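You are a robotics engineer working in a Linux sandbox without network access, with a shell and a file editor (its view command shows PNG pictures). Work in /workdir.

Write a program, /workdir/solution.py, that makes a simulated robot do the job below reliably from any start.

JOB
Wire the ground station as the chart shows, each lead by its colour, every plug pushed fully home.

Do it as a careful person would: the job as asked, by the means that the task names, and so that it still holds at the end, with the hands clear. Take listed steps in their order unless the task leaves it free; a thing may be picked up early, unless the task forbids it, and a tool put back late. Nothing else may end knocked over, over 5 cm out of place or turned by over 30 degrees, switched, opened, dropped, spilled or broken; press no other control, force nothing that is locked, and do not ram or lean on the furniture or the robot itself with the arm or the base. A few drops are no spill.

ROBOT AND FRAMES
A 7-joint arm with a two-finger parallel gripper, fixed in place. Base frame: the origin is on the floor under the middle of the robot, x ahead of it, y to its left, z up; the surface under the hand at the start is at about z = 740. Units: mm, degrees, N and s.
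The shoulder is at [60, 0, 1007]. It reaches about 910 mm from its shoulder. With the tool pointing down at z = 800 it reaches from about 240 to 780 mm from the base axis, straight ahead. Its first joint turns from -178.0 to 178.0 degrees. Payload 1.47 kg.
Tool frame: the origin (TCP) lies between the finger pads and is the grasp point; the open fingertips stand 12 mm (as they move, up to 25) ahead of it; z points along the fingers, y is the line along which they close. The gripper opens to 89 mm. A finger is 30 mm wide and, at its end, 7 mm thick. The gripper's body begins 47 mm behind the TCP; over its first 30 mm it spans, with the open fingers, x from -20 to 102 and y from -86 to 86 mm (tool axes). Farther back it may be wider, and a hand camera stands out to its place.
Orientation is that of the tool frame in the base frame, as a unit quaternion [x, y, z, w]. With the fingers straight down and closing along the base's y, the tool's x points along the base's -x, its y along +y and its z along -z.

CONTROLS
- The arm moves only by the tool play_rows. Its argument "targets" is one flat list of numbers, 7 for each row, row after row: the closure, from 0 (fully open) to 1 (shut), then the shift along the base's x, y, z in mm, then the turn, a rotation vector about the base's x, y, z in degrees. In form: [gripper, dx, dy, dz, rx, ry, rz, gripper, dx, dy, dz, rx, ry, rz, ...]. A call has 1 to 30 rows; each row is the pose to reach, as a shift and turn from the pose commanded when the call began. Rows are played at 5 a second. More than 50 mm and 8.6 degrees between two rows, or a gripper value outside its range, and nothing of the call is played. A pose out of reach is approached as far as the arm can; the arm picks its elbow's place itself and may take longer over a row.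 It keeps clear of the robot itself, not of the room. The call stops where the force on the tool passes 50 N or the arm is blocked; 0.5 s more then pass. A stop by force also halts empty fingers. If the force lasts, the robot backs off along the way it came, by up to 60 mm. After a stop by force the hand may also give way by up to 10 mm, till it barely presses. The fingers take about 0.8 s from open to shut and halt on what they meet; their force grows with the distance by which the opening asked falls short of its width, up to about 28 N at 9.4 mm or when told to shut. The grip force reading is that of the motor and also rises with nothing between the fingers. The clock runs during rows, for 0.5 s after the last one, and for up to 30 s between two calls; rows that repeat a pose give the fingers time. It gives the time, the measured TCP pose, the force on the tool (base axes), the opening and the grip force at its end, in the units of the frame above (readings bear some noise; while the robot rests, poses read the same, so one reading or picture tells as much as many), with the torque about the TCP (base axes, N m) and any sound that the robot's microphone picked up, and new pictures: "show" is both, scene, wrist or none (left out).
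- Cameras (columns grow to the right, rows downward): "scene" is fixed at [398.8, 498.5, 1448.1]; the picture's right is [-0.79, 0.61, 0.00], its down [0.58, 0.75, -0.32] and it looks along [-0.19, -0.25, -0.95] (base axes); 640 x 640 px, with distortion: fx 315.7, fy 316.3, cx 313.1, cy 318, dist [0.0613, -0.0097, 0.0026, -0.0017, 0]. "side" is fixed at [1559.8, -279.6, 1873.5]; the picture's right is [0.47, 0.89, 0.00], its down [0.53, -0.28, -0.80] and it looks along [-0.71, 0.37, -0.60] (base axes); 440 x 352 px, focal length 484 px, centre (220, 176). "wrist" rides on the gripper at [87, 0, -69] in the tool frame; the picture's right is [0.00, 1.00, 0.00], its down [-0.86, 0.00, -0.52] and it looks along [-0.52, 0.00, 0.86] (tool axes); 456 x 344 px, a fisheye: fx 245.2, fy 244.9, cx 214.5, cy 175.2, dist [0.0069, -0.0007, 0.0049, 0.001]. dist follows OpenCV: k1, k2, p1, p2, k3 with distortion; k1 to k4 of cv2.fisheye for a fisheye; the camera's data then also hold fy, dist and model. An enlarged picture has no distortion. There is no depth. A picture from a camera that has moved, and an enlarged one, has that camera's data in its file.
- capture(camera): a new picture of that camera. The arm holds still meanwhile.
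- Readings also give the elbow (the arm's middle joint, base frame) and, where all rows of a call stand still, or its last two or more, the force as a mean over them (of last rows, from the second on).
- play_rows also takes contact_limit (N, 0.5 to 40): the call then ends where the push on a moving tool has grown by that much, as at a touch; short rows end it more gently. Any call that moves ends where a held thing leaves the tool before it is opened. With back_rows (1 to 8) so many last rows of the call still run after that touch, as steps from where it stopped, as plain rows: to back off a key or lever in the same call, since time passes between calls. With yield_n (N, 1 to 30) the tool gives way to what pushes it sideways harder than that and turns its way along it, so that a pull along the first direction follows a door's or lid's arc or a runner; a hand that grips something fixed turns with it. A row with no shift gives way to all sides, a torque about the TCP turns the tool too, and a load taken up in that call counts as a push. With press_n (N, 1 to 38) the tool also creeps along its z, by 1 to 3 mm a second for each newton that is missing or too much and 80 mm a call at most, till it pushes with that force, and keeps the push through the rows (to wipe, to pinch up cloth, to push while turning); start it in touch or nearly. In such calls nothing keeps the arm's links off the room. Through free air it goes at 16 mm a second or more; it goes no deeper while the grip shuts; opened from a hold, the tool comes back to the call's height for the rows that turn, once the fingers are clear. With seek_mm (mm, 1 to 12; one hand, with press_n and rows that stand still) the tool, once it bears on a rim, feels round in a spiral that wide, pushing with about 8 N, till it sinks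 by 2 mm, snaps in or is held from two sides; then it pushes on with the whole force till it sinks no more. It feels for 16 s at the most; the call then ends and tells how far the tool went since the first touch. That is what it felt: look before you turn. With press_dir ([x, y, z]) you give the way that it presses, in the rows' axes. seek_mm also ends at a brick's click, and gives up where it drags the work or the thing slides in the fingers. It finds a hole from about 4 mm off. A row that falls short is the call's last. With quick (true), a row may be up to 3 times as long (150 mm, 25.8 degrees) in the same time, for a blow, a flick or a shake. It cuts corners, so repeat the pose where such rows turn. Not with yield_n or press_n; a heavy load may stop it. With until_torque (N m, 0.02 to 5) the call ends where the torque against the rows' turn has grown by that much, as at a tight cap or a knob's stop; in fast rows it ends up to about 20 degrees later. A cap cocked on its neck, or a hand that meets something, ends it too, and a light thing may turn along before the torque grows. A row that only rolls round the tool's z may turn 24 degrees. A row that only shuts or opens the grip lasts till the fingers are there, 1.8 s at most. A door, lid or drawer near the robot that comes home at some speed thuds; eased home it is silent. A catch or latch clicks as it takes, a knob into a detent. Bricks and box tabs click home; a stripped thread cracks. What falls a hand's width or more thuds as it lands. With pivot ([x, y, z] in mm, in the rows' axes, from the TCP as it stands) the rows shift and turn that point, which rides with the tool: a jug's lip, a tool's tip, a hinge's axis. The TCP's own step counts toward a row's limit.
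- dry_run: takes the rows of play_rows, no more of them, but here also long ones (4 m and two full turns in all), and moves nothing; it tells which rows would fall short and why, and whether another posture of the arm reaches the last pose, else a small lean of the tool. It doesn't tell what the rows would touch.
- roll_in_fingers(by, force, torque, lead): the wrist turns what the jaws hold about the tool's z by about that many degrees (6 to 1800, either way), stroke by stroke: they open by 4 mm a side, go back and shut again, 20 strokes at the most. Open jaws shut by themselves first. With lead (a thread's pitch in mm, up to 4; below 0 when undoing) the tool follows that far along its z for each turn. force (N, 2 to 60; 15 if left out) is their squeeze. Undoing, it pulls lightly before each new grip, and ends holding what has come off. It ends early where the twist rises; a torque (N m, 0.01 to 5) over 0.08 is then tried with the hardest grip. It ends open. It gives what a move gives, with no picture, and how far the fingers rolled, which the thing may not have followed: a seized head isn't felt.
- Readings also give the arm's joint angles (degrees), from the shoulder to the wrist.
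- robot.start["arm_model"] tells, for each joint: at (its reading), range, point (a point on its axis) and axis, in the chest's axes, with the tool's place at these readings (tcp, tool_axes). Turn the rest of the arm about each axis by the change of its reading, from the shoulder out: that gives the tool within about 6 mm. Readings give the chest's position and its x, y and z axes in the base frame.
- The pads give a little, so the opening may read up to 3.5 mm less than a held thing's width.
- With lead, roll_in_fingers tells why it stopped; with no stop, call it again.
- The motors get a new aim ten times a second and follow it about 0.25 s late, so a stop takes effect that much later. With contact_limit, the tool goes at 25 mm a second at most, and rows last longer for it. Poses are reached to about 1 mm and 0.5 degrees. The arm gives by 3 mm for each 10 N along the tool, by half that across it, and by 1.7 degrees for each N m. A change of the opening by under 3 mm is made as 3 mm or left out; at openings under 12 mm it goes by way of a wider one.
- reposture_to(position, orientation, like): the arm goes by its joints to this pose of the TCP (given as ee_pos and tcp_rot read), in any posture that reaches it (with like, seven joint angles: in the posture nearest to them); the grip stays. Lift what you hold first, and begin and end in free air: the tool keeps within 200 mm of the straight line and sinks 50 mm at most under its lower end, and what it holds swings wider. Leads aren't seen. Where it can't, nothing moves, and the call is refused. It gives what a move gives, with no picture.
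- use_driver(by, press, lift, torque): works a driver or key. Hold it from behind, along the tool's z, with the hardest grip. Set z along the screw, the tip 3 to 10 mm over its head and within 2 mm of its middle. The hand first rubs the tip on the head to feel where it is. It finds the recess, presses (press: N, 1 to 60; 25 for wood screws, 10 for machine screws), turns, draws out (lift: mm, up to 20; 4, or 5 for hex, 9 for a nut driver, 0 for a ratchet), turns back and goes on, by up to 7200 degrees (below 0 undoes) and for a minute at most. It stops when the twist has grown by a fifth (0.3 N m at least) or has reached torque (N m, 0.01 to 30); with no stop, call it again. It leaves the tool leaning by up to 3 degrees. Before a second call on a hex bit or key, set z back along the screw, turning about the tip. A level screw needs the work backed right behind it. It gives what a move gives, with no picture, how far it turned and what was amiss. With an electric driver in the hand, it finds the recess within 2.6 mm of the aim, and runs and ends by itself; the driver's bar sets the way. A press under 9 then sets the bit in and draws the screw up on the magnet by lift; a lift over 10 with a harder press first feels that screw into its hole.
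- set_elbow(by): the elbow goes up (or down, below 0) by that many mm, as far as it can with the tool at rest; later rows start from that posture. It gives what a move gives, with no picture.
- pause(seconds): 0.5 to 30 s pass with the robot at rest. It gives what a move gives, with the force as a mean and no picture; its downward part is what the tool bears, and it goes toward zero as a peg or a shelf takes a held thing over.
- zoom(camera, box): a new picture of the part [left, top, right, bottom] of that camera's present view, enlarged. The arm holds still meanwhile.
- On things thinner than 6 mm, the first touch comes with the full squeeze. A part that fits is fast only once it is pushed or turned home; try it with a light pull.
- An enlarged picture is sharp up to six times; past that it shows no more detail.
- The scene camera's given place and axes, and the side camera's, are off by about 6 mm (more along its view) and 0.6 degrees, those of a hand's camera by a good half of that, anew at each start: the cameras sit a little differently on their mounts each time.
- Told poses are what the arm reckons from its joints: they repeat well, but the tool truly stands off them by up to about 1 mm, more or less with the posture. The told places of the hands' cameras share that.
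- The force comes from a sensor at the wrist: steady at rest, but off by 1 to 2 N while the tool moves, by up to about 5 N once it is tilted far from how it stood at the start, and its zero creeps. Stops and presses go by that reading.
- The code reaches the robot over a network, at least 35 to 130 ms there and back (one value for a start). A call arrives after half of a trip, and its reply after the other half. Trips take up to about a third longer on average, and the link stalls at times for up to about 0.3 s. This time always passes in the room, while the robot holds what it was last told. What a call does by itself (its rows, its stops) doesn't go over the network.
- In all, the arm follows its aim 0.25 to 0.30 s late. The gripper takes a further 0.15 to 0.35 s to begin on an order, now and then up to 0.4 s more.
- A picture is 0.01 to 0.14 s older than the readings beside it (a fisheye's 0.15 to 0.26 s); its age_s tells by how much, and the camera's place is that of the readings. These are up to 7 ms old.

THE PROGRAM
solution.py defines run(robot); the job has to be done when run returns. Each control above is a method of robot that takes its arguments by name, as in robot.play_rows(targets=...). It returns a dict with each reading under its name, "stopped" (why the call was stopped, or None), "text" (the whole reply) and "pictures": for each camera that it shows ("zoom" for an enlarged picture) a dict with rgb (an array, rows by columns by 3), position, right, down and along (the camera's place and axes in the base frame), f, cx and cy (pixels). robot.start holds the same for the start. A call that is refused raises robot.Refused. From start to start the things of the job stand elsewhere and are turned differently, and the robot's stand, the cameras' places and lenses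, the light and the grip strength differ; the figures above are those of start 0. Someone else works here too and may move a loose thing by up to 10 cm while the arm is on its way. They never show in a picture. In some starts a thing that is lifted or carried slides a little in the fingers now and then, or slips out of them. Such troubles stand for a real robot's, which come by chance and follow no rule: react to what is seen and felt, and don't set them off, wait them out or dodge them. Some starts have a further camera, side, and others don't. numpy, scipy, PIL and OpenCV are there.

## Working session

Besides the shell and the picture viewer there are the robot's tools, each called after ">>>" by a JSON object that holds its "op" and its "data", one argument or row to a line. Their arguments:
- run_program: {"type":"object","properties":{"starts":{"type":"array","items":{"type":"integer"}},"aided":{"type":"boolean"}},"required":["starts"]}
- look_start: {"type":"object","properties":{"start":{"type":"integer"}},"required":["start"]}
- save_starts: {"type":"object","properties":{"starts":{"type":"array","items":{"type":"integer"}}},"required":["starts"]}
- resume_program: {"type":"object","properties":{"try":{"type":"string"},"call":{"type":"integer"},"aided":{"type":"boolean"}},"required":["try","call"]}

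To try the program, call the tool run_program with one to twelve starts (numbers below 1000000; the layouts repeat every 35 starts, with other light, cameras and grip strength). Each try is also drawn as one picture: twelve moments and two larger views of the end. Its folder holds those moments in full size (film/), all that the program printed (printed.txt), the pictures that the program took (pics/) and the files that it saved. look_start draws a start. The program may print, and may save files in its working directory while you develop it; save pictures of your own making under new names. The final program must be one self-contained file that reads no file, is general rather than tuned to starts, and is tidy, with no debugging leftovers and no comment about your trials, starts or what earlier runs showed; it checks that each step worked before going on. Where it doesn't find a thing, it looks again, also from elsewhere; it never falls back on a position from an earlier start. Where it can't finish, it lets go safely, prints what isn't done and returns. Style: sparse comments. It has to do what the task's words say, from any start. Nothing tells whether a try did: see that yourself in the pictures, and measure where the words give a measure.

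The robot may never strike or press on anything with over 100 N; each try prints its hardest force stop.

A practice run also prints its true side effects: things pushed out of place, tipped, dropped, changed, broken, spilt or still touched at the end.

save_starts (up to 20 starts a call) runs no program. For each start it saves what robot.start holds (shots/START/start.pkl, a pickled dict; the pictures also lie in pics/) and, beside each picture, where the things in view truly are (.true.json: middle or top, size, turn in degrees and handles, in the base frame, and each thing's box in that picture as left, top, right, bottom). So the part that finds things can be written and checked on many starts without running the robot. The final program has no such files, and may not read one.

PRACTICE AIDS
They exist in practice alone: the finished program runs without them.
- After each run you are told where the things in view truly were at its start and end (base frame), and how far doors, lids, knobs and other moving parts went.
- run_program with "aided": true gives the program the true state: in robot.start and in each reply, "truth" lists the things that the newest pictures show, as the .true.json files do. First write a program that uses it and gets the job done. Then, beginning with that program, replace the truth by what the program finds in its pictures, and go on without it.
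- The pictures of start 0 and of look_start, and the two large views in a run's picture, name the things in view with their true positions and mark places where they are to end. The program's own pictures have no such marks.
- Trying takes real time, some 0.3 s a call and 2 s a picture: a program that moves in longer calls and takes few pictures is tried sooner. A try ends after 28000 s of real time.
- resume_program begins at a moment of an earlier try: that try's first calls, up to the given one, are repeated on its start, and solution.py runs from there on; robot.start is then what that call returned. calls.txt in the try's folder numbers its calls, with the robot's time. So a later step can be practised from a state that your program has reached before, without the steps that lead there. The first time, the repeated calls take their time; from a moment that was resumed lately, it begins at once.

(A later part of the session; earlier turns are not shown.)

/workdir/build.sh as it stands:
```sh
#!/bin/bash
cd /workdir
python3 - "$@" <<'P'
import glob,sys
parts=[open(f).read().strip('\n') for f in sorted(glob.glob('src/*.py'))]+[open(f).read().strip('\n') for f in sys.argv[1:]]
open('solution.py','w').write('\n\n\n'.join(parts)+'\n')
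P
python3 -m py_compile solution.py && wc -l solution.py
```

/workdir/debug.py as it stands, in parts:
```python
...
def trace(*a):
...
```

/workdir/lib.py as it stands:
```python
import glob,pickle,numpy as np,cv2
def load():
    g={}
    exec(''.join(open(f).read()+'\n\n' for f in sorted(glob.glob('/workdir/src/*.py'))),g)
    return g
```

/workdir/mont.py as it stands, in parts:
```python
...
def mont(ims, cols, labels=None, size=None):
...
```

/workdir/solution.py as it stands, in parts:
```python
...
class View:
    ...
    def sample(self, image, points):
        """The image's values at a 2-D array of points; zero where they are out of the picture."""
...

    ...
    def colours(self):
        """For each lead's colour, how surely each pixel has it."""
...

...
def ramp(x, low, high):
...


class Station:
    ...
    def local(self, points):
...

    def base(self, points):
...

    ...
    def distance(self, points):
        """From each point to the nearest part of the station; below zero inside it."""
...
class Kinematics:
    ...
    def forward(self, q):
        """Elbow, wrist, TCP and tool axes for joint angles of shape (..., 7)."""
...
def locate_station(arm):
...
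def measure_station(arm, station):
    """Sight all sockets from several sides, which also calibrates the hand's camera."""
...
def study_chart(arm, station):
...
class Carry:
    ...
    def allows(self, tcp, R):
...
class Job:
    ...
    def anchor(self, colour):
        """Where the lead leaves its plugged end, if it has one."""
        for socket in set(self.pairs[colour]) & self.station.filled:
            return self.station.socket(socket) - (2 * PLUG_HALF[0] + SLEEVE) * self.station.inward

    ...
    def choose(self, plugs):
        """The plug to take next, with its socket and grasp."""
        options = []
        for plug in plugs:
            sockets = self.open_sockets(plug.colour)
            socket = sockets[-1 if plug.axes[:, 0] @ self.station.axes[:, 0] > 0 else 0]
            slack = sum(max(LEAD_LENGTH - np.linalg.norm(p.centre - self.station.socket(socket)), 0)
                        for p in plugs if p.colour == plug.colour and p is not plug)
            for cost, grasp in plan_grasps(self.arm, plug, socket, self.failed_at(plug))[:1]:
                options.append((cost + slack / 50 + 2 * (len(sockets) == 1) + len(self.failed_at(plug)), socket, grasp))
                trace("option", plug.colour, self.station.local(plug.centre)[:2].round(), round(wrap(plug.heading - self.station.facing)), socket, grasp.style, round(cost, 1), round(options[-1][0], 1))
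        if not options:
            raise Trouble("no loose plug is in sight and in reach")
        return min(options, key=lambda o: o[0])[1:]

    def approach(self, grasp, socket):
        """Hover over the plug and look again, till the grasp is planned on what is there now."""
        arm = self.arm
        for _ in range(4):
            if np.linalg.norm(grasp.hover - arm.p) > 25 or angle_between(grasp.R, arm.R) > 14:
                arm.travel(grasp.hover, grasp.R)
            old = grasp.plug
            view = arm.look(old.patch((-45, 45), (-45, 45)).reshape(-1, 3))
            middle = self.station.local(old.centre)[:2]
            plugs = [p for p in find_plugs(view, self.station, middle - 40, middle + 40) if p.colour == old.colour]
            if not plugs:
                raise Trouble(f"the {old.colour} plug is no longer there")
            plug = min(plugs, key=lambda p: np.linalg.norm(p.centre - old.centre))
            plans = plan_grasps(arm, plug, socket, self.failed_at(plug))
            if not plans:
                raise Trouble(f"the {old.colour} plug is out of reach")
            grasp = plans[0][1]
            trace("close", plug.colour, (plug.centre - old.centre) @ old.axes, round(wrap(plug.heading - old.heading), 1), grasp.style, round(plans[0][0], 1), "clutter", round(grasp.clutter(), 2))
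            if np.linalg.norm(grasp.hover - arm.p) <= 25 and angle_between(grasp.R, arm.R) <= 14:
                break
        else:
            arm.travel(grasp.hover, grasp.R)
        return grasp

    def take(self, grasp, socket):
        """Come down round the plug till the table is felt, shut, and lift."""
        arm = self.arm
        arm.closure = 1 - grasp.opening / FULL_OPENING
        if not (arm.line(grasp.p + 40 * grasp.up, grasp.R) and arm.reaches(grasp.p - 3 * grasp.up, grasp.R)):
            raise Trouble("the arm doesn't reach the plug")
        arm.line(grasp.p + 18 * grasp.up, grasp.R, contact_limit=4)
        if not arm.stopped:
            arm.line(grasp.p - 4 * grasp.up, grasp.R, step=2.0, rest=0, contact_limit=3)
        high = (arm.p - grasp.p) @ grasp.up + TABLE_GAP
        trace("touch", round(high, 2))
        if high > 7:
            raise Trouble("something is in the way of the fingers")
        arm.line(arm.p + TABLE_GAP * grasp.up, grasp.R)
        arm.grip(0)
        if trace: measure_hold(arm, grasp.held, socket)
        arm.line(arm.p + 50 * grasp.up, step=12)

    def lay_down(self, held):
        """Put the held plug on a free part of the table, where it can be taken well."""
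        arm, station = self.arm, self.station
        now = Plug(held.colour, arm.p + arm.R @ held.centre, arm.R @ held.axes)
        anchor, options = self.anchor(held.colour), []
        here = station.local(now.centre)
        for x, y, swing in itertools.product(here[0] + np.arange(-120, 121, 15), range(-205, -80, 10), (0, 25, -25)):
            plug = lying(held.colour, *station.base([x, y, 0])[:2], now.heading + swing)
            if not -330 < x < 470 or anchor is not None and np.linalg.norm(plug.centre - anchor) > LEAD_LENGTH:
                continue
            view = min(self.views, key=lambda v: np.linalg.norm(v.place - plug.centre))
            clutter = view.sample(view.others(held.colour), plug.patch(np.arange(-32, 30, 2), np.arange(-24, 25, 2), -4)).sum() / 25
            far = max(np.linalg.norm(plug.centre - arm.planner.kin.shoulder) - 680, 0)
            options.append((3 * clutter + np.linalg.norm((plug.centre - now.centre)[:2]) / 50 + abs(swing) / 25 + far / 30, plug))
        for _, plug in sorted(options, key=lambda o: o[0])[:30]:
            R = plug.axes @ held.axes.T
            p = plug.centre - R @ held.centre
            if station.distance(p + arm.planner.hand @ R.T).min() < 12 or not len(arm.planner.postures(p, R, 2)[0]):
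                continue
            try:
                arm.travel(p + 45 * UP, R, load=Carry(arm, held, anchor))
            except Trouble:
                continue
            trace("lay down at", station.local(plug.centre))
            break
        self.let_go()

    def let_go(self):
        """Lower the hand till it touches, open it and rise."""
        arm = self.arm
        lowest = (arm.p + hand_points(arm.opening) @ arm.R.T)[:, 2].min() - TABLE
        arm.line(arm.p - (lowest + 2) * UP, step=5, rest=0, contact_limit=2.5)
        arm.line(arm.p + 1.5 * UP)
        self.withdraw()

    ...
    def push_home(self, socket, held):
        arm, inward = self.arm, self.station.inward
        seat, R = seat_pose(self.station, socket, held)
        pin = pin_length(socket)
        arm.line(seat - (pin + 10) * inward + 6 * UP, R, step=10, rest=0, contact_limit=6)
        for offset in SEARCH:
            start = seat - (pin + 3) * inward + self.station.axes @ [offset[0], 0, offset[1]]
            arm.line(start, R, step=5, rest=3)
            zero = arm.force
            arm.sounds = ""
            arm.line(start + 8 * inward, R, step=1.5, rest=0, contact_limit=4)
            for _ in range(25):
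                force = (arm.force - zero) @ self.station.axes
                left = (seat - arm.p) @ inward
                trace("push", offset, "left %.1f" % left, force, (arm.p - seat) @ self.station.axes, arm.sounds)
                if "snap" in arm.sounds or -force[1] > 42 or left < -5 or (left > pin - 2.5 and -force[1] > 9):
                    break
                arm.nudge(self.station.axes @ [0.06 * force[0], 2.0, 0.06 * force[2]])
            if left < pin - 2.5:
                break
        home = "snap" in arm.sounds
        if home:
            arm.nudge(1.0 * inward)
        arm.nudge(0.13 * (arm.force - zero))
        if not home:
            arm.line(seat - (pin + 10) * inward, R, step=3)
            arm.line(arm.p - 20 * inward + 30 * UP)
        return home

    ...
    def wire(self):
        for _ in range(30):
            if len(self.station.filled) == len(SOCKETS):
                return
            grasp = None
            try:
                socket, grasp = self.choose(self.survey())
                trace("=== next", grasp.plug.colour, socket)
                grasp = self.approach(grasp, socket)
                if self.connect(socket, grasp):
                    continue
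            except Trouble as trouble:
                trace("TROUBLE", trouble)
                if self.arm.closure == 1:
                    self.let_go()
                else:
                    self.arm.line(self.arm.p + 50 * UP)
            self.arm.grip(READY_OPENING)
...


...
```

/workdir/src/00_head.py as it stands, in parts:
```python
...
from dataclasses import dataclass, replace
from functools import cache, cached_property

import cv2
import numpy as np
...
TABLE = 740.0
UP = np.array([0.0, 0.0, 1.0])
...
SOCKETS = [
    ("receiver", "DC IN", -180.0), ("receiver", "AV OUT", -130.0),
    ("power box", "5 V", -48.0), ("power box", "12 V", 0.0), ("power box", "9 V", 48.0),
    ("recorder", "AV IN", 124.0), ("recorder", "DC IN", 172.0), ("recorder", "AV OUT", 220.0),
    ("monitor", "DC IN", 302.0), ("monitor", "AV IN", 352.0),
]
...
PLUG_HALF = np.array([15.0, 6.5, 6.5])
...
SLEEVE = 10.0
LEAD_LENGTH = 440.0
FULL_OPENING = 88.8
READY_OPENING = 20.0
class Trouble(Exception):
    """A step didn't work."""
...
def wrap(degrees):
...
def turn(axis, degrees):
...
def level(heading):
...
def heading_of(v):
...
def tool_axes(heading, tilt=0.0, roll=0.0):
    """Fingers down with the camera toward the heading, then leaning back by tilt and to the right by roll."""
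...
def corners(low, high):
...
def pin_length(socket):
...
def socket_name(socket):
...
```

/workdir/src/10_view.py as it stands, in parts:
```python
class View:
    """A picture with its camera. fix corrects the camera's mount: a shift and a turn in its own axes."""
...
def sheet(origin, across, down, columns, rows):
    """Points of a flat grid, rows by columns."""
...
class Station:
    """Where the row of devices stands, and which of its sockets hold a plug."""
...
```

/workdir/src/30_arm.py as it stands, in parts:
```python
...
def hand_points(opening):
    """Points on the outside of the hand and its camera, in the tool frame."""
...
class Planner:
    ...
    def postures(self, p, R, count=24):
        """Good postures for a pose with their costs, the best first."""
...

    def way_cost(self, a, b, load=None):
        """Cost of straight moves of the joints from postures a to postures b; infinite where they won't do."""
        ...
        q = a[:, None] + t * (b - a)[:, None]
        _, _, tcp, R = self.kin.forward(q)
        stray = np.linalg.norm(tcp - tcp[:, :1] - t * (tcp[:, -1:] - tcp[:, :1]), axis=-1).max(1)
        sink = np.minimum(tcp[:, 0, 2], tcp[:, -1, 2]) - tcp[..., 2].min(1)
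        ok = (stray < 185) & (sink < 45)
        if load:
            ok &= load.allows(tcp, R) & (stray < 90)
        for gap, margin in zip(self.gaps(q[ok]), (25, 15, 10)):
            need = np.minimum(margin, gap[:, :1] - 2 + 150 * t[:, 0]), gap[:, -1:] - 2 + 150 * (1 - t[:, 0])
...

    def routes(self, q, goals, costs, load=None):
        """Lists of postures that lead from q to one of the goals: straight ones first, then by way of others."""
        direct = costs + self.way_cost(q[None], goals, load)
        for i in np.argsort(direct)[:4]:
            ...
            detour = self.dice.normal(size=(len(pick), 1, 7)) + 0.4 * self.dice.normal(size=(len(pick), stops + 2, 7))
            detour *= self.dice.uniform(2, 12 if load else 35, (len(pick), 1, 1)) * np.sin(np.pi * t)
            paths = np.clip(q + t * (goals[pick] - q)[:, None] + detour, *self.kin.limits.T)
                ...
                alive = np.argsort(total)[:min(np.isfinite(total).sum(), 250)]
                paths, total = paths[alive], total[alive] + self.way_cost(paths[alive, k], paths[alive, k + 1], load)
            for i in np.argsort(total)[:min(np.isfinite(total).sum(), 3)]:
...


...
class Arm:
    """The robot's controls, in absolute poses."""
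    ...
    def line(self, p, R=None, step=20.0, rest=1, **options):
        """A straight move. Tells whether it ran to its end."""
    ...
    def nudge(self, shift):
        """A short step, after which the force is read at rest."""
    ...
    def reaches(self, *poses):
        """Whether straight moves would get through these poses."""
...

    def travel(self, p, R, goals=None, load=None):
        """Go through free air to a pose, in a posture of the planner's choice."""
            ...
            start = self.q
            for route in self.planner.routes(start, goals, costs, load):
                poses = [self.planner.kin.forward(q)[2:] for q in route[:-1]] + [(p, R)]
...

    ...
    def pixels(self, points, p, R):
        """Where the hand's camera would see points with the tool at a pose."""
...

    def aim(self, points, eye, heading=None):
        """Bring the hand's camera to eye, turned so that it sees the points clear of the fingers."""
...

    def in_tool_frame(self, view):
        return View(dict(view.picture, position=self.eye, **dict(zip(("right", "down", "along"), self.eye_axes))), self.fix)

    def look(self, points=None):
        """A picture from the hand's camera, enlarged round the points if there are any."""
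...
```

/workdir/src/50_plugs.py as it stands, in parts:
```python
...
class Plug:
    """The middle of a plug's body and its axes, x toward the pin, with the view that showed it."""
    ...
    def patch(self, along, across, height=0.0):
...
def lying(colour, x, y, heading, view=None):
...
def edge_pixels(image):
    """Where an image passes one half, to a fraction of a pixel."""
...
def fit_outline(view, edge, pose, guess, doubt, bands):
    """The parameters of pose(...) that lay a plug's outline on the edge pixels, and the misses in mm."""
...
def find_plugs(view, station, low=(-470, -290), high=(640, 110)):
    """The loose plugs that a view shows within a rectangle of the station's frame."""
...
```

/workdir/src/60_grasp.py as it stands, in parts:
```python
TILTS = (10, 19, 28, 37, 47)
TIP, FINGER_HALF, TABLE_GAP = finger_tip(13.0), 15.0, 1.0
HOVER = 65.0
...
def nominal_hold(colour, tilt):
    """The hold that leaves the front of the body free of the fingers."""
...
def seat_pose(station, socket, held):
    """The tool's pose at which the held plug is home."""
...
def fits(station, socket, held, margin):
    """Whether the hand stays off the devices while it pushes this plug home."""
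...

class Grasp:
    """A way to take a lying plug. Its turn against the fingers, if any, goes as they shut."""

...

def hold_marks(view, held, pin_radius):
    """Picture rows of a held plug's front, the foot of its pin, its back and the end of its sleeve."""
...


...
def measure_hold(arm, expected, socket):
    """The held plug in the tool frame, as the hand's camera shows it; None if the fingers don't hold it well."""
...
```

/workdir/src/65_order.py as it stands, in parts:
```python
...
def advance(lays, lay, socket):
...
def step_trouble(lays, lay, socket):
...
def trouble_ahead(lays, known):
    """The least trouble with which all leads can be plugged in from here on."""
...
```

```bash
cd /workdir && python3 - <<'E'
import re
def sub(path, old, new):
    s=open(path).read(); assert s.count(old)==1,(path,old,s.count(old)); open(path,'w').write(s.replace(old,new))
# planner: no load any more
p='src/30_arm.py'
sub(p,"def way_cost(self, a, b, load=None):","def way_cost(self, a, b):")
sub(p,"""        _, _, tcp, R = self.kin.forward(q)
        stray""","""        tcp = self.kin.forward(q)[2]
        stray""")
sub(p,"""        if load:
            ok &= load.allows(tcp, R) & (stray < 90)
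""","")
sub(p,"def routes(self, q, goals, costs, load=None):","def routes(self, q, goals, costs):")
sub(p,"self.way_cost(q[None], goals, load)","self.way_cost(q[None], goals)")
sub(p,"self.dice.uniform(2, 12 if load else 35,","self.dice.uniform(2, 35,")
sub(p,"paths[alive, k + 1], load)","paths[alive, k + 1])")
sub(p,"def travel(self, p, R, goals=None, load=None):","def travel(self, p, R, goals=None):")
sub(p,"self.planner.routes(start, goals, costs, load)","self.planner.routes(start, goals, costs)")
s=open(p).read()
a=s.index("    def aim(self"); b=s.index("    def in_tool_frame")
s=s[:a]+'''    def viewpoints(self, points, eye, heading):
        """Tool poses with the hand's camera at eye, turned so that it sees the points clear of the fingers; the best first."""
        options, ranked = [], []
        width, station = self.lens.rgb.shape[1], self.planner.station
        for angles in itertools.product(range(0, 360, 15), range(-60, 61, 5), range(-30, 31, 15)):
            R = tool_axes(*angles)
            p = eye - R @ self.eye
            u, v = self.pixels(points, p, R).T
            if u.min() > 12 and u.max() < width - 30 and v.min() > 10 and v.max() < 190:
                off = 0 if heading is None else wrap(angles[0] - heading)
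                options.append(((off / 25) ** 2 + (angles[1] / 45) ** 2 + (angles[2] / 25) ** 2, p, R))
        for cost, p, R in sorted(options, key=lambda o: o[0]):
            if len(ranked) == 60:
                break
            hand = p + self.planner.hand @ R.T
            if hand[:, 2].min() > TABLE + 55 and (not station or station.distance(hand).min() > 30):
                goals, costs = self.planner.postures(p, R, 12)
                if len(goals):
                    ranked.append((cost + (costs + np.linalg.norm(goals - self.q, axis=1) / 130).min(), p, R))
        return [pose for _, *pose in sorted(ranked, key=lambda o: o[0])]

    def aim(self, points, eye, heading=None):
        """Bring the hand's camera to eye, or else nearer to where the arm is at ease, looking at the points."""
        at_ease = 430 * level(heading_of(eye)) + (TABLE + 480) * UP
        for share in (0, 0.15, 0.35):
            for pose in self.viewpoints(points, eye + share * (at_ease - eye), heading)[:6:2]:
                try:
                    return self.travel(*pose)
                except Trouble:
                    continue
        raise Trouble("no place to look from")

'''+s[b:]
open(p,'w').write(s)

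p='src/50_plugs.py'
s=open(p).read()
s+='''

def standing_out(view, station, socket, colour):
    """How far the plug in a socket stands out from home, in mm; None if no plug of this colour is in it."""
    def pose(out, right=0.0, up=0.0):
        return Plug(colour, station.socket(socket) + station.axes @ [right, -PLUG_HALF[0] - out, up], turn(UP, station.facing))

    own, outs = view.colours[colour], np.arange(0, 13, 2)
    covered = own + 0.5 * view.others(colour)
    fills = [view.sample(covered, pose(out).patch(np.arange(-13, 14, 2), (-3, 0, 3))).mean() for out in outs]
    if max(fills) < 0.66:
        return None
    return fit_outline(view, edge_pixels(own), pose, [outs[np.argmax(fills)], 0, 0], [4, 2, 1], (4, 2))[0][0]
'''
open(p,'w').write(s)

p='src/60_grasp.py'
s=open(p).read()
a=s.index("class Grasp:"); b=s.index("def hold_marks")
s=s[:a]+'''class Style(NamedTuple):
    """How the fingers take a plug: leaning back, leaning sideways, askew, shifted along it, and above cables on the table."""
    tilt: float
    roll: float
    skew: float
    shift: float
    rise: float

    @property
    def askew(self):
        return min(abs(self.skew), 180 - abs(self.skew))

    @property
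    def rough(self):
        """Whether it only serves to move the plug to a better place."""
        return abs(self.roll) > 8 or abs(self.skew) > 24 or self.shift != 0 or self.rise > 0 and self.tilt > 28

    @property
    def cost(self):
        return self.tilt / 30 + (self.roll / 9) ** 2 / 2 + (self.askew / 14) ** 2 / 2 + abs(self.shift) / 20 + self.rise / 3


STYLES = [style for style in itertools.starmap(Style, itertools.product(
    TILTS, (0, 8, -8, 16, -16, 26, -26), (0, 12, -12, 24, -24, 36, -36, 180), (0, 12, 22, -8, -17), (0, 4)))
    if not (style.rise and style.roll)]


class Grasp:
    """A way to take a lying plug. Its turn against the fingers, if any, goes as they shut."""

    def __init__(self, plug, style):
        self.plug, self.style, self.cost = plug, style, np.inf
        held = nominal_hold(plug.colour, style.tilt)
        self.R = tool_axes(plug.heading + style.skew, style.tilt, style.roll)
        slope, askew = np.tan(np.radians(style.tilt)), np.radians(style.askew)
        front = 2 * FINGER_HALF * held.axes[0, 0]
        self.span = PLUG_HALF[0] - 4.5 - front + np.array([-12 * slope, min(12 / slope, front)])
        self.opening = 13 / np.cos(askew) + np.ptp(self.span) * np.tan(askew) + 6.5 + abs(style.roll) / 12
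        self.middle = plug.centre + (self.span.mean() + style.shift) * plug.axes[:, 0]
        self.up = self.R @ held.axes[:, 2]
        p = self.middle - self.R @ (held.centre + self.span.mean() * held.axes[:, 0])
        hand = hand_points(self.opening) @ self.R.T
        lift = (TABLE + TABLE_GAP + style.rise - p[2] - hand[:, 2].min()) / self.up[2]
        self.p = p + lift * self.up
        self.hand, self.hover = self.p + hand, self.p + HOVER * self.up
        backward = np.diag([-1, -1, 1]) if style.skew == 180 else np.eye(3)
        middle = held.centre + held.axes @ [self.span.mean(), 0, -lift]
        self.held = Plug(plug.colour, middle - (self.span.mean() + style.shift) * held.axes @ backward[0], held.axes @ backward)

    def clutter(self):
        """The area of other leads that would get under the fingers or between them, in square centimetres."""
        plug, half = self.plug, np.ptp(self.span) / 2 + 1
        others = plug.view.others(plug.colour)
        ground = lying(plug.colour, *self.middle[:2], plug.heading + self.style.skew)
        across = np.arange(-self.opening / 2 - 7, self.opening / 2 + 7.5)
        seen = [plug.view.sample(others, ground.patch(np.arange(-half, half), across, height)) for height in (-4, 4)]
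        area = (np.mean(seen, 0) * (1 + ramp(np.abs(across), 12, 8))[:, None]).sum() / 100
        on_top = plug.view.sample(others, plug.patch(np.arange(-28, 20), (-1, 0, 1), 5)).mean(0).sum()
        return area * (ramp(on_top, 0, 2.5).clip(0.2) if self.style.rise else 1)

    def room(self, station):
        return station.distance(self.hand + np.multiply.outer([0, 20, 45], self.up)[:, None]).min()


def suited_tilts(station, socket):
    return [tilt for tilt in TILTS if fits(station, socket, nominal_hold("", tilt), 6)] or TILTS[-1:]


def plan_grasp(arm, plug, socket, failed=()):
    """The best way to take a plug, or None. Its cost is what it takes over and above the plainest way."""
    station, best = arm.planner.station, None
    suited = suited_tilts(station, socket)
    costs = [style.cost - suited[0] / 30 + 4 * (style.rough or style.tilt not in suited)
             + 3 * sum(np.abs(np.subtract(style, other)) @ [1, 1, 1, 1, 4] < 15 for other in failed) for style in STYLES]
    for cost, style in sorted(zip(costs, STYLES)):
        if best and cost >= best.cost:
            break
        grasp = Grasp(plug, style)
        room = grasp.room(station)
        if room < 3:
            continue
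        cost += ramp(room, 8, 3) + 4 * min(grasp.clutter(), 2.5)
        if best and cost >= best.cost:
            continue
        strains = [arm.planner.postures(p, grasp.R, 4)[1] for p in (grasp.p, grasp.hover)]
        if all(map(len, strains)):
            grasp.cost = cost + max(s[0] for s in strains) / 3
            best = min(best or grasp, grasp, key=lambda g: g.cost)
    return best


'''+s[b:]
open(p,'w').write(s)
sub('src/00_head.py',"from functools import cache, cached_property\n","from functools import cache, cached_property\nfrom typing import NamedTuple\n")
E
cat > src/70_job.py <<'E'
SEARCH = [(0, 0), (0, 1.8), (0, -1.8), (1.8, 0), (-1.8, 0), (0, 3.6), (0, -3.6), (1.8, 2), (-1.8, 2), (1.8, -2), (-1.8, -2)]


def before_socket(station, socket, held):
    """The tool's poses on the last stretch to a socket: above and before it, right before it, and past home."""
    seat, R = seat_pose(station, socket, held)
    pin = pin_length(socket)
    return [(seat + station.axes @ [0, y, z], R) for y, z in ((-pin - 30, 35), (-pin - 10, 6), (3, 0))]


def carry_ways(station, held, start, goal, anchor):
    """Lists of poses along which a held plug stays clear of the station and doesn't pull on its anchor."""
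    parts = np.vstack([hand_points(2 * PLUG_HALF[1]), held.centre + np.outer((-25, 0, 29), held.axes[:, 0])])
    tail = held.centre - (PLUG_HALF[0] + SLEEVE) * held.axes[:, 0]
    (a, A), (b, B) = start, goal
    need = min(12, *(station.distance(p + parts @ R.T).min() - 2 for p, R in (start, goal)))
    for rise, out in sorted(itertools.product((15, 45, 80, 130), (0, 25, 55, 90)), key=sum):
        first, last = station.local(np.array([a, b]))
        first[2] = last[2] = max(first[2], last[2]) + rise
        last[1] -= out
        first[1] = min(first[1], max(last[1], first[1] - out))
        way = [(station.base(first), A), (station.base(last), B), goal]
        poses = [(p + t * (q - p), Rot.from_rotvec(t * Rot.from_matrix(Q @ P.T).as_rotvec()).as_matrix() @ P)
                 for (p, P), (q, Q) in zip([start] + way, way) for t in np.linspace(0, 1, 16)]
        if station.distance(np.array([p + parts @ R.T for p, R in poses])).min() < need:
            continue
        if anchor is not None:
            spans = [np.linalg.norm(p + R @ tail - anchor) for p, R in poses]
            if max(spans) > max(spans[0] + 8, LEAD_LENGTH - 35):
                continue
        yield way


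class Job:
    def __init__(self, arm, station, pairs):
        self.arm, self.station, self.pairs = arm, station, pairs
        self.colours = {socket: colour for colour, pair in pairs.items() for socket in pair}
        self.views, self.failures = [], []

    def open_sockets(self, colour):
        return [s for s in self.pairs[colour] if s not in self.station.filled]

    def anchor(self, colour):
        """Where the lead leaves its plugged end, if it has one."""
        for socket in set(self.pairs[colour]) & self.station.filled:
            return self.station.socket(socket) - (2 * PLUG_HALF[0] + SLEEVE) * self.station.inward

    def nearest_view(self, point):
        return min(self.views, key=lambda view: np.linalg.norm(view.place - point))

    def overlook(self, stands):
        """Look down on the table from several places, the nearest first."""
        station, views = self.station, []
        for x, y, z in sorted(stands, key=lambda stand: abs(stand[0] - station.local(self.arm.p)[0])):
            field = [(x + side, *edge) for side in (-200, 0, 200) for edge in ((-235, 0), (-5, 45))]
            self.arm.aim(station.base(field), station.base([x, y, z]))
            views.append(self.arm.look())
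        return views

    def loose_plugs(self):
        """The loose plugs in the views, each from the one that is most nearly above it."""
        plugs = []
        for plug in sorted((p for view in self.views for p in find_plugs(view, self.station)),
                           key=lambda p: np.linalg.norm(p.centre - p.view.place)):
            same = [p for p in plugs if p.colour == plug.colour]
            if len(same) < len(self.open_sockets(plug.colour)) and all(np.linalg.norm(p.centre - plug.centre) > 25 for p in same):
                plugs.append(plug)
        return plugs

    def survey(self):
        """Look over sockets and table, and again from elsewhere if a plug doesn't show. Gives the loose plugs."""
        station = self.station
        self.views = self.overlook([(-150, -120, 360), (290, -120, 360)])
        self.inspect([s for s, colour in self.colours.items() if (s in station.filled)
                      == (standing_out(self.nearest_view(station.socket(s)), station, s, colour) is None)])
        plugs = self.loose_plugs()
        if len(plugs) + len(station.filled) < len(SOCKETS):
            trace("missing plugs", len(plugs), len(station.filled))
            self.views += self.overlook([(70, -230, 270)])
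            plugs = self.loose_plugs()
        return plugs

    def inspect(self, sockets):
        """Look closely at sockets, note which hold their plug, and push home any that stands out. Tells whether all was well."""
        arm, station, proud = self.arm, self.station, {}
        for _, group in itertools.groupby(sorted(sockets), key=lambda s: SOCKETS[s][0]):
            frames = {s: station.base(corners((SOCKETS[s][2] - 16, -50, 30), (SOCKETS[s][2] + 16, 0, 50))) for s in group}
            points = np.vstack(list(frames.values()))
            arm.aim(points, points.mean(0) + station.axes @ [0, -70, 190])
            for socket, frame in frames.items():
                out = standing_out(arm.look(frame), station, socket, self.colours[socket])
                trace("inspect", socket, out)
                station.filled.discard(socket)
                if out is not None:
                    station.filled.add(socket)
                    if out > 2.2:
                        proud[socket] = out
        for socket, out in proud.items():
            self.reseat(socket, out)
        return not proud and station.filled >= set(sockets)

    def failed_at(self, plug):
        return [g.style for g in self.failures if g.plug.colour == plug.colour and np.linalg.norm(g.plug.centre - plug.centre) < 20]

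    def lay_of(self, colour, plugs):
        """How a lead lies and which of its plugs goes to which socket; no lay if its loose plugs don't show."""
        station, sockets = self.station, self.open_sockets(colour)
        own = sorted((p for p in plugs if p.colour == colour), key=lambda p: station.local(p.centre)[0])
        if sockets and not own:
            return None, {}
        if len(own) < len(sockets):
            hidden = lying(colour, *(own[0].centre - (LEAD_LENGTH + 50) * own[0].axes[:, 0])[:2], own[0].heading + 180)
            own = sorted([*own, hidden], key=lambda p: station.local(p.centre)[0])
        goes = dict(zip(sockets, own))
        ends = [End(s, station.local(goes[s].centre)[:2], (goes[s].axes[:, 0] @ station.axes)[:2]) if s in goes else End(s)
                for s in self.pairs[colour]]
        return Lay(*ends), {s: plug for s, plug in goes.items() if plug.view}

    def choose(self, plugs):
        """The socket to fill next and the grasp for it, such that the leads get least in one another's way."""
        leads = [lead for lead in (self.lay_of(colour, plugs) for colour in self.pairs) if lead[0]]
        lays, known, best = tuple(lay for lay, _ in leads), {}, None
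        steps = [(step_trouble(lays, lay, socket) + trouble_ahead(advance(lays, lay, socket), known)
                  + 1.5 * len(self.failed_at(plug)), socket, plug) for lay, goes in leads for socket, plug in goes.items()]
        for trouble, socket, plug in sorted(steps):
            if best and trouble > best[0]:
                break
            grasp = plan_grasp(self.arm, plug, socket, self.failed_at(plug))
            trace("option", plug.colour, socket, self.station.local(plug.centre)[:2].round(), round(wrap(plug.heading - self.station.facing)), round(trouble, 1), grasp and (tuple(grasp.style), round(grasp.cost, 1)))
            if grasp and (not best or trouble + 0.7 * grasp.cost < best[0]):
                best = trouble + 0.7 * grasp.cost, socket, grasp
        if not best:
            raise Trouble("no loose plug is in sight and in reach")
        return best[1:]

    def look_again(self, plug, reach):
        """The same plug in an enlarged picture, or None."""
        view = self.arm.look(plug.patch((-reach, reach), (-reach, reach)).reshape(-1, 3))
        middle = self.station.local(plug.centre)[:2]
        found = [p for p in find_plugs(view, self.station, middle - reach, middle + reach) if p.colour == plug.colour]
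        return min(found, key=lambda p: np.linalg.norm(p.centre - plug.centre), default=None)

    def study(self, plug, socket):
        """Plan the grasp anew on a close look from above."""
        station = self.station
        x, y, _ = station.local(plug.centre)
        for eye in ([x, min(y, -75), 240], [x + 50, y - 90, 220], [x - 50, y - 90, 220]):
            self.arm.aim(plug.patch((-55, 55), (-55, 55)).reshape(-1, 3), station.base(eye), plug.heading)
            seen = self.look_again(plug, 65)
            if seen:
                grasp = plan_grasp(self.arm, seen, socket, self.failed_at(seen))
                if not grasp:
                    raise Trouble(f"the {plug.colour} plug is out of reach")
                trace("close", (seen.centre - plug.centre) @ plug.axes, tuple(grasp.style), round(grasp.cost, 1), "clutter", round(grasp.clutter(), 2))
                return grasp
        raise Trouble(f"the {plug.colour} plug is no longer there")

    def hover(self, grasp, socket):
        """Go over the plug in a posture from which the arm gets down to it and on to the socket."""
        arm, station = self.arm, self.station
        goals, costs = arm.planner.postures(grasp.hover, grasp.R)
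        ahead = [(grasp.p - 3 * grasp.up, grasp.R), (grasp.hover, grasp.R)]
        onward = []
        if not grasp.style.rough and fits(station, socket, grasp.held, 1.5):
            last = before_socket(station, socket, grasp.held)
            onward = next(carry_ways(station, grasp.held, ahead[-1], last[0], None), []) + last
            seats, strains = arm.planner.postures(*last[-1])
            costs = costs + (strains + np.linalg.norm(goals[:, None] - seats, axis=-1) / 35).min(1, initial=20)
        goals, costs = goals[np.argsort(costs)], np.sort(costs)
        for attempt in range(4):
            arm.travel(grasp.hover, grasp.R, (goals, costs))
            if arm.reaches(*ahead, *onward):
                return
            trace("hover posture won't do", attempt)
            others = np.abs(goals - arm.q).max(1) > 40
            if not others.any():
                break
            goals, costs = goals[others], costs[others]
        if not arm.reaches(*ahead):
            raise Trouble(f"the arm doesn't reach the {grasp.plug.colour} plug")

    def refine(self, grasp):
        """The same grasp, on a last look from where the hand hovers."""
        old = grasp.plug
        new = self.look_again(old, 45)
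        if not new:
            view = self.arm.look(old.patch((-45, 45), (-45, 45)).reshape(-1, 3))
            trace("not seen from hover")
            if view.sample(view.colours[old.colour], old.patch(np.arange(-12, 13, 2), (-3, 0, 3))).mean() < 0.25:
                raise Trouble(f"the {old.colour} plug is no longer there")
            return grasp
        swing = wrap(2 * (new.heading - old.heading)) / 2
        trace("refine", (new.centre - old.centre) @ old.axes, round(swing, 1))
        if np.linalg.norm(new.centre - old.centre) > 6 or abs(swing) > 10:
            raise Trouble(f"the {old.colour} plug has moved")
        return Grasp(lying(old.colour, *new.centre[:2], old.heading + swing, old.view), grasp.style)

    def take(self, grasp):
        """Come down round the plug till the table is felt, shut, and lift. Gives the hold that is to be expected."""
        arm, up = self.arm, grasp.up
        arm.closure = 1 - grasp.opening / FULL_OPENING
        arm.line(grasp.p + 48 * up, grasp.R)
        arm.line(grasp.p + 18 * up, grasp.R, contact_limit=4)
        if not arm.stopped:
            arm.line(grasp.p - (0 if grasp.style.rise else 4) * up, grasp.R, step=2.0, contact_limit=3)
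        if arm.stopped:
            arm.line(arm.p + TABLE_GAP * up, grasp.R)
        high = (arm.p - grasp.p) @ up
        trace("touch", round(high, 2))
        if high + grasp.style.rise > 7:
            raise Trouble("something is in the way of the fingers")
        arm.grip(0)
        trace("opening", arm.opening)
        if not -(3.5 if grasp.style.rough else 0.9) < arm.opening - 2 * PLUG_HALF[1] < 0.7:
            raise Trouble("the fingers didn't shut on the plug alone")
        if not arm.line(arm.p + 45 * up, contact_limit=5):
            raise Trouble("the plug didn't come up")
        return replace(grasp.held, centre=grasp.held.centre - high * nominal_hold("", grasp.style.tilt).axes[:, 2])

    def carry(self, held, goal, *onward):
        """Carry the held plug to a pose from which the onward ones are reached. Tells whether there is a way."""
        arm = self.arm
        for way in itertools.islice(carry_ways(self.station, held, (arm.p, arm.R), goal, self.anchor(held.colour)), 8):
            if arm.reaches(*way, *onward):
                for pose in way:
                    arm.line(*pose, rest=0, contact_limit=5)
                    if arm.stopped:
                        trace("carry stopped", arm.stopped, arm.force)
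                        raise Trouble(f"the {held.colour} lead got caught or slipped")
                return True
        trace("no way to carry")
        return False

    def lay_down(self, held):
        """Put the held plug on a free part of the table, where it can be taken well."""
        arm, station = self.arm, self.station
        now = Plug(held.colour, arm.p + arm.R @ held.centre, arm.R @ held.axes)
        anchor, options = self.anchor(held.colour), []
        here = station.local(now.centre)
        for x, y, swing in itertools.product(here[0] + np.arange(-150, 151, 15), range(-195, -80, 10), (0, 25, -25)):
            plug = lying(held.colour, *station.base([x, y, 0])[:2], now.heading + swing)
            if not -330 < x < 470 or anchor is not None and np.linalg.norm(plug.centre - anchor) > LEAD_LENGTH - 20:
                continue
            view = self.nearest_view(plug.centre)
            clutter = view.sample(view.others(held.colour), plug.patch(np.arange(-32, 30, 2), np.arange(-24, 25, 2), -4)).sum() / 25
            far = max(np.linalg.norm(plug.centre - arm.planner.kin.shoulder) - 680, 0)
            turned = abs(wrap(plug.heading - station.facing)) / 60
            options.append((3 * clutter + np.linalg.norm((plug.centre - now.centre)[:2]) / 50 + abs(swing) / 40 + turned + far / 30, plug))
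        for _, plug in sorted(options, key=lambda o: o[0])[:30]:
            R = plug.axes @ held.axes.T
            p = plug.centre - R @ held.centre
            if station.distance(p + arm.planner.hand @ R.T).min() > 12 and self.carry(held, (p + 30 * UP, R), (p, R)):
                trace("lay down at", station.local(plug.centre))
                break
        self.let_go()

    def let_go(self):
        """Lower the hand till it touches, open it and rise."""
        arm = self.arm
        lowest = (arm.p + hand_points(arm.opening) @ arm.R.T)[:, 2].min() - TABLE
        if lowest > 8:
            arm.line(arm.p - (lowest - 3) * UP, step=5, contact_limit=2.5)
        self.withdraw()

    def withdraw(self, back=0.0):
        arm = self.arm
        arm.grip(READY_OPENING + 2, rest=3)
        for out, up in ((0.3 * back, 22), (0.7 * back + 10, 75)):
            arm.line(arm.p + self.station.axes @ [0, -out, up], step=10, rest=0)

    def press(self, seat, pin, zero):
        """Push on in short steps till the plug snaps in or won't go further. Gives what is left to go."""
        arm, axes = self.arm, self.station.axes
        for _ in range(25):
            force, left = (arm.force - zero) @ axes, (seat - arm.p) @ axes[:, 1]
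            entered = left < pin - 2.5
            trace("push", "left %.1f" % left, force, (arm.p - seat) @ axes, arm.sounds)
            if "snap" in arm.sounds or left < -5 or -force[1] > (46 if entered else 9):
                break
            arm.nudge(axes @ [0.06 * force[0], 3.0 if entered else 2.0, 0.06 * force[2]])
        return left

    def ease_off(self, zero):
        if "snap" in self.arm.sounds:
            self.arm.nudge(self.station.inward)
        self.arm.nudge(0.3 * (self.arm.force - zero))

    def push_home(self, socket, held):
        """Feel for the socket's hole and push the held plug in. Tells whether it snapped home."""
        arm, station = self.arm, self.station
        seat, R = seat_pose(station, socket, held)
        pin = pin_length(socket)
        clear = before_socket(station, socket, held)
        arm.line(*clear[1], step=10, rest=0, contact_limit=6)
        for right, up in SEARCH:
            start = seat + station.axes @ [right, -pin - 3, up]
            arm.line(start, R, step=5, rest=3)
            zero, arm.sounds = arm.force, ""
            arm.line(start + 8 * station.inward, R, step=1.5, rest=0, contact_limit=4)
            left = self.press(seat, pin, zero)
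            trace("tried", right, up, "left %.1f" % left, "force %.0f" % np.linalg.norm(arm.force - zero), arm.sounds, (arm.p - seat) @ station.axes)
            if left < pin - 2.5 or arm.opening < PLUG_HALF[1]:
                break
        self.ease_off(zero)
        if "snap" in arm.sounds:
            return True
        arm.line(arm.p - (pin + 10 - left) * station.inward, step=3)
        arm.line(*clear[0])
        return False

    def reseat(self, socket, out):
        """Take hold of a plug that stands out of its socket, and push it home."""
        arm, station = self.arm, self.station
        seat, R = seat_pose(station, socket, nominal_hold("", suited_tilts(station, socket)[0]))
        grip = seat - out * station.inward
        arm.grip(READY_OPENING + 2)
        arm.travel(grip + station.axes @ [0, -25, 60], R)
        if arm.line(grip + station.axes @ [0, -7, 22], R) and arm.line(grip, R, step=4, rest=3, contact_limit=4):
            zero, arm.sounds = arm.force, ""
            arm.grip(0)
            self.press(seat, np.inf, zero)
            self.ease_off(zero)
        self.withdraw(25)

    def connect(self, socket, grasp):
        """Take a plug and plug it in, or at least lay it where that can be done. Tells whether it is home."""
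        arm, station = self.arm, self.station
        self.hover(grasp, socket)
        expected = self.take(self.refine(grasp))
        held = None if grasp.style.rough else measure_hold(arm, expected, socket)
        if held and fits(station, socket, held, 1.5) and self.carry(held, *before_socket(station, socket, held)):
            expected, held = held, measure_hold(arm, held, socket)
            if held and fits(station, socket, held, 1.5) and self.push_home(socket, held):
                station.filled.add(socket)
                self.withdraw(25)
                return True
        if arm.opening < 3:
            raise Trouble(f"the {grasp.plug.colour} plug slipped out")
        self.lay_down(held or expected)
        return False

    def wire(self):
        """Tells whether all plugs were seen to be home."""
        for _ in range(36):
            grasp = None
            try:
                if len(self.station.filled) == len(SOCKETS) and self.inspect(range(len(SOCKETS))):
                    return True
                socket, grasp = self.choose(self.survey())
                trace("=== next", grasp.plug.colour, socket)
                grasp = self.study(grasp.plug, socket)
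                if self.connect(socket, grasp):
                    continue
            except Trouble as trouble:
                trace("TROUBLE", trouble)
                self.make_safe()
            self.failures += [grasp] if grasp else []
        return False

    def make_safe(self):
        """Put down what the fingers hold, and get the hand well above the table."""
        arm = self.arm
        if arm.closure == 1 and arm.opening > 1:
            self.let_go()
        arm.closure = 1 - READY_OPENING / FULL_OPENING
        arm.line(arm.p + max(TABLE + 130 - arm.p[2], 0) * UP, contact_limit=8)


def run(robot):
    arm = Arm(robot)
    try:
        arm.grip(READY_OPENING)
        station = measure_station(arm, locate_station(arm))
        job = Job(arm, station, study_chart(arm, station))
    except Trouble as trouble:
        print(f"Nothing is wired: {trouble}.")
        return
    if job.wire():
        print("All leads are plugged in as the chart shows.")
    else:
        missing = [f"{job.colours[s]} plug in {socket_name(s)}" for s in sorted(set(job.colours) - station.filled)]
        print("Not done:", ", ".join(missing) or "the last check of the plugs")
    job.make_safe()
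E
./build.sh debug.py && python3 -c "
import lib; G=lib.load(); print(len(G['STYLES']))"; python3 -m pyflakes solution.py 2>&1 | head
```

```text
1481 solution.py
1600
python3.13: No module named pyflakes
```

```bash
cd /workdir && cat > debug.py <<'E'
import pickle as _pk, time as _time
_LOG = []
_ARM = [None]
_OUT = open('trace.txt', 'w')
def _say(*a):
    print(*a, file=_OUT, flush=True)
def trace(*a):
    _say('.', *a)
def keep(tag, **kw):
    kw = {k: ({a: b for a, b in vars(v).items() if a in ('centre', 'axes', 'colour', 'place')} if isinstance(v, (View, Plug)) else v) for k, v in kw.items()}
    _LOG.append((tag, kw))
def _state():
    s = _ARM[0].planner.station
    return s and (*s.origin[:2], s.facing, set(s.filled))
class _Spy:
    def __init__(s, r): s._r = r; s.start = r.start; s.Refused = r.Refused; s.n = 0; s.clock = 0
    def __getattr__(s, name):
        f = getattr(s._r, name)
        def call(**kw):
            try: rep = f(**kw)
            except s._r.Refused as e:
                _say('   refused', name, str(e)[:80], np.round(kw.get('position', [])), np.round(kw.get('like', []))); raise
            s.n += 1; s.clock = rep.get('clock', s.clock)
            st = _ARM[0].planner.station
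            where = rep.get('ee_pos') and (st.local(np.array(rep['ee_pos'])).round(1) if st else rep['ee_pos'])
            if name == 'reposture_to': _say('   #%d %.0fs rp' % (s.n, s.clock), where, np.round(rep['joint angles']).astype(int), 'dq %.0f' % np.abs(np.array(rep['joint angles']) - kw['like']).max(), rep['stopped'] or '', rep.get('heard', ''))
            if name == 'play_rows': _say('   #%d %.0fs rows' % (s.n, s.clock), where, rep.get('mean force', rep['wrist_force']), rep['opening'], np.round(rep['joint angles']).astype(int), (rep['stopped'] or '')[:70], rep.get('heard', ''))
            if rep.get('heard') and 'snap' not in rep['heard']: _say('. HEARD', s.n, rep['heard'])
            if name == 'dry_run' and 'short' in rep['text']: _say('   dry', rep['text'][:200].replace('\n', ' '))
            if name in ('capture', 'zoom'):
                a = _ARM[0]
                _say('   #%d pic' % s.n)
                keep('pic', n=s.n, pic=list(rep['pictures'].values())[0], p=a.p, R=a.R, fix=a.fix, opening=a.opening, station=_state())
            return rep
        return call
_init = Arm.__init__
def _spy_init(self, robot):
    _ARM[0] = self; _init(self, robot)
Arm.__init__ = _spy_init
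_survey = Job.survey
def _spy_survey(self):
    plugs = _survey(self)
    trace('survey #%d' % self.arm.robot.n, sorted(self.station.filled), len(plugs))
    keep('survey', n=self.arm.robot.n, pics=[v.picture for v in self.views], fix=self.arm.fix, station=_state(), plugs=[(p.colour, p.centre, p.heading) for p in plugs])
    return plugs
Job.survey = _spy_survey
_run = run
def run(robot):
    t = _time.time(); c = _time.process_time()
    np.set_printoptions(precision=1, suppress=True, linewidth=200)
    spy = _Spy(robot)
    try: _run(spy)
    finally:
        _pk.dump(_LOG, open('log.pkl', 'wb'))
        _say('. real %.0f s, cpu %.0f s, sim %.0f s' % (_time.time() - t, _time.process_time() - c, spy.clock))
E
cat > sl.sh <<'E'
#!/bin/bash
# compact log
grep -v " rows \| option \| rp \| push \| pic$\| hold \| refine \| touch \| opening " $1/trace.txt | cut -c1-${2:-130} | uniq -c | sed 's/^ *1  *//' 
E
cat > ortho.py <<'E'
import sys; sys.path.insert(0,'/workdir')
from lib import *; from mont import mont
G=load(); globals().update({k:v for k,v in G.items() if not k.startswith('__')})
def orthos(run,sc=0.62):
    L=[e for t,e in pickle.load(open(f'{run}/log.pkl','rb')) if t=='survey']
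    out=[];lab=[]; prev=None
    for e in L:
        st=Station(*e['station'][:3])
        g=st.base(sheet([0,0,5],[1,0,0],[0,1,0],np.arange(-430,560,1/sc),np.arange(40,-290,-1/sc)))
        vs=[View(p,e['fix']) for p in e['pics'][:2]]
        d=np.array([np.linalg.norm(g-v.place,axis=-1) for v in vs]).argmin(0)
        im=sum(v.sample(v.rgb,g)*(d==i)[...,None] for i,v in enumerate(vs)).astype(np.uint8)
        if prev is not None and (np.abs(cv2.blur(prev,(5,5)).astype(int)-cv2.blur(im,(5,5))).max(2)>25).mean()<0.001: continue
        prev=im; im=im[...,::-1].copy()
        for c,p,h in e['plugs']:
            x,y,_=st.local(p); cv2.circle(im,(int((x+430)*sc),int((40-y)*sc)),16,(255,255,255),1)
        out.append(im); lab.append('#%d %s'%(e['n'],''.join(map(str,sorted(e['station'][3])))))
    return out,lab
if __name__=='__main__':
    out,lab=orthos(sys.argv[1]); a=int(sys.argv[2]) if len(sys.argv)>2 else 0; b=int(sys.argv[3]) if len(sys.argv)>3 else 21
    print(len(out)); cv2.imwrite('tmp/m.png',mont(out[a:b],3,lab[a:b]))
E
./build.sh debug.py
```

```text
1497 solution.py
```

>>> {"op": "run_program", "data": {
  "starts": [0,4,18]
}}

```text
start 0: the program ran to its end; ended at 644 s after 392 calls; force stops 0; side effects: none; picture: runs/012_start0/film.png
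truly, at the start (base frame, mm): red lead middle [265.0, 430.0, 743.0]; red plug middle [23.0, 415.0, 746.0], turned 94.0 degrees; red plug middle [507.0, 450.0, 747.0], turned -83.0 degrees; yellow lead middle [339.0, 290.0, 743.0]; yellow plug middle [94.0, 307.0, 746.0], turned 86.0 degrees; yellow plug middle [583.0, 273.0, 746.0], turned -94.0 degrees; blue lead middle [259.0, 346.0, 743.0]; blue plug middle [17.0, 338.0, 746.0], turned 92.0 degrees; blue plug middle [502.0, 354.0, 746.0], turned -88.0 degrees; orange lead middle [493.0, 418.0, 743.0]; orange plug middle [250.0, 415.0, 746.0], turned 93.0 degrees; orange plug middle [735.0, 412.0, 746.0], turned -92.0 degrees; purple lead middle [359.0, 443.0, 743.0]; purple plug middle [114.0, 450.0, 746.0], turned 89.0 degrees; purple plug middle [603.0, 438.0, 746.0], turned -85.0 degrees
truly, at the end (base frame, mm): red lead middle [289.0, 408.0, 764.0]; red plug middle [130.0, 475.0, 780.0], turned 1.0 degrees; red plug middle [311.0, 474.0, 780.0], turned 4.0 degrees; yellow lead middle [289.0, 368.0, 758.0]; yellow plug middle [180.0, 477.0, 780.0], turned 0.0 degrees; yellow plug middle [434.0, 477.0, 780.0], turned 1.0 degrees; blue lead middle [372.0, 357.0, 758.0]; blue plug middle [262.0, 475.0, 780.0], turned 0.0 degrees; blue plug middle [482.0, 475.0, 780.0], turned 0.0 degrees; orange lead middle [478.0, 366.0, 757.0]; orange plug middle [358.0, 474.0, 780.0], turned -1.0 degrees; orange plug middle [612.0, 475.0, 781.0], turned -93.0 degrees; purple lead middle [518.0, 414.0, 762.0]; purple plug middle [529.0, 477.0, 780.0], turned -1.0 degrees; purple plug middle [662.0, 477.0, 780.0], turned -1.0 degrees
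All leads are plugged in as the chart shows.

start 4: the program ran to its end; ended at 900 s after 533 calls; force stops 0; side effects: none; picture: runs/012_start4/film.png
truly, at the start (base frame, mm): red lead middle [240.0, -141.0, 743.0]; red plug middle [239.0, 102.0, 746.0], turned 0.0 degrees; red plug middle [241.0, -383.0, 746.0], turned -180.0 degrees; yellow lead middle [280.0, -283.0, 743.0]; yellow plug middle [283.0, -38.0, 746.0], turned -1.0 degrees; yellow plug middle [276.0, -528.0, 746.0], turned 179.0 degrees; blue lead middle [368.0, -54.0, 743.0]; blue plug middle [413.0, 184.0, 746.0], turned -13.0 degrees; blue plug middle [311.0, -290.0, 746.0], turned 167.0 degrees; orange lead middle [397.0, -271.0, 743.0]; orange plug middle [409.0, -29.0, 746.0], turned -3.0 degrees; orange plug middle [385.0, -514.0, 746.0], turned 177.0 degrees; purple lead middle [338.0, -127.0, 744.0]; purple plug middle [293.0, 108.0, 746.0], turned -4.0 degrees; purple plug middle [370.0, -361.0, 746.0], turned 166.0 degrees
truly, at the end (base frame, mm): red lead middle [370.0, -95.0, 775.0]; red plug middle [425.0, 70.0, 780.0], turned -89.0 degrees; red plug middle [425.0, -111.0, 780.0], turned -88.0 degrees; yellow lead middle [313.0, -110.0, 756.0]; yellow plug middle [427.0, 20.0, 780.0], turned -90.0 degrees; yellow plug middle [427.0, -234.0, 780.0], turned -90.0 degrees; blue lead middle [307.0, -171.0, 758.0]; blue plug middle [425.0, -62.0, 781.0], turned -90.0 degrees; blue plug middle [424.0, -282.0, 780.0], turned -90.0 degrees; orange lead middle [364.0, -250.0, 750.0]; orange plug middle [430.0, -26.0, 746.0], turned -15.0 degrees; orange plug middle [424.0, -412.0, 780.0], turned -90.0 degrees; purple lead middle [358.0, -323.0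, 764.0]; purple plug middle [427.0, -330.0, 780.0], turned -91.0 degrees; purple plug middle [427.0, -462.0, 780.0], turned -91.0 degrees
Not done: orange plug in power box 9 V

start 18: the program ran to its end; ended at 692 s after 451 calls; force stops 0; side effects: none; picture: runs/012_start18/film.png
truly, at the start (base frame, mm): red lead middle [167.0, 392.0, 743.0]; red plug middle [-75.0, 413.0, 746.0], turned 85.0 degrees; red plug middle [409.0, 371.0, 746.0], turned -95.0 degrees; yellow lead middle [358.0, 445.0, 743.0]; yellow plug middle [114.0, 434.0, 746.0], turned 93.0 degrees; yellow plug middle [603.0, 457.0, 746.0], turned -87.0 degrees; blue lead middle [70.0, 506.0, 743.0]; blue plug middle [-169.0, 464.0, 746.0], turned 97.0 degrees; blue plug middle [309.0, 542.0, 746.0], turned -81.0 degrees; orange lead middle [233.0, 413.0, 743.0]; orange plug middle [-9.0, 425.0, 746.0], turned 87.0 degrees; orange plug middle [476.0, 401.0, 746.0], turned -93.0 degrees; purple lead middle [176.0, 506.0, 744.0]; purple plug middle [-68.0, 497.0, 746.0], turned 99.0 degrees; purple plug middle [421.0, 510.0, 746.0], turned -88.0 degrees
truly, at the end (base frame, mm): red lead middle [69.0, 453.0, 759.0]; red plug middle [-20.0, 575.0, 780.0], turned 1.0 degrees; red plug middle [160.0, 575.0, 780.0], turned 1.0 degrees; yellow lead middle [161.0, 462.0, 758.0]; yellow plug middle [30.0, 577.0, 780.0], turned 0.0 degrees; yellow plug middle [284.0, 577.0, 780.0], turned 0.0 degrees; blue lead middle [214.0, 458.0, 757.0]; blue plug middle [112.0, 575.0, 780.0], turned 0.0 degrees; blue plug middle [332.0, 575.0, 780.0], turned 0.0 degrees; orange lead middle [340.0, 463.0, 758.0]; orange plug middle [208.0, 575.0, 780.0], turned 1.0 degrees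; orange plug middle [462.0, 575.0, 780.0], turned 0.0 degrees; purple lead middle [415.0, 462.0, 757.0]; purple plug middle [380.0, 577.0, 780.0], turned 0.0 degrees; purple plug middle [512.0, 576.0, 780.0], turned 0.0 degrees
All leads are plugged in as the chart shows.
```

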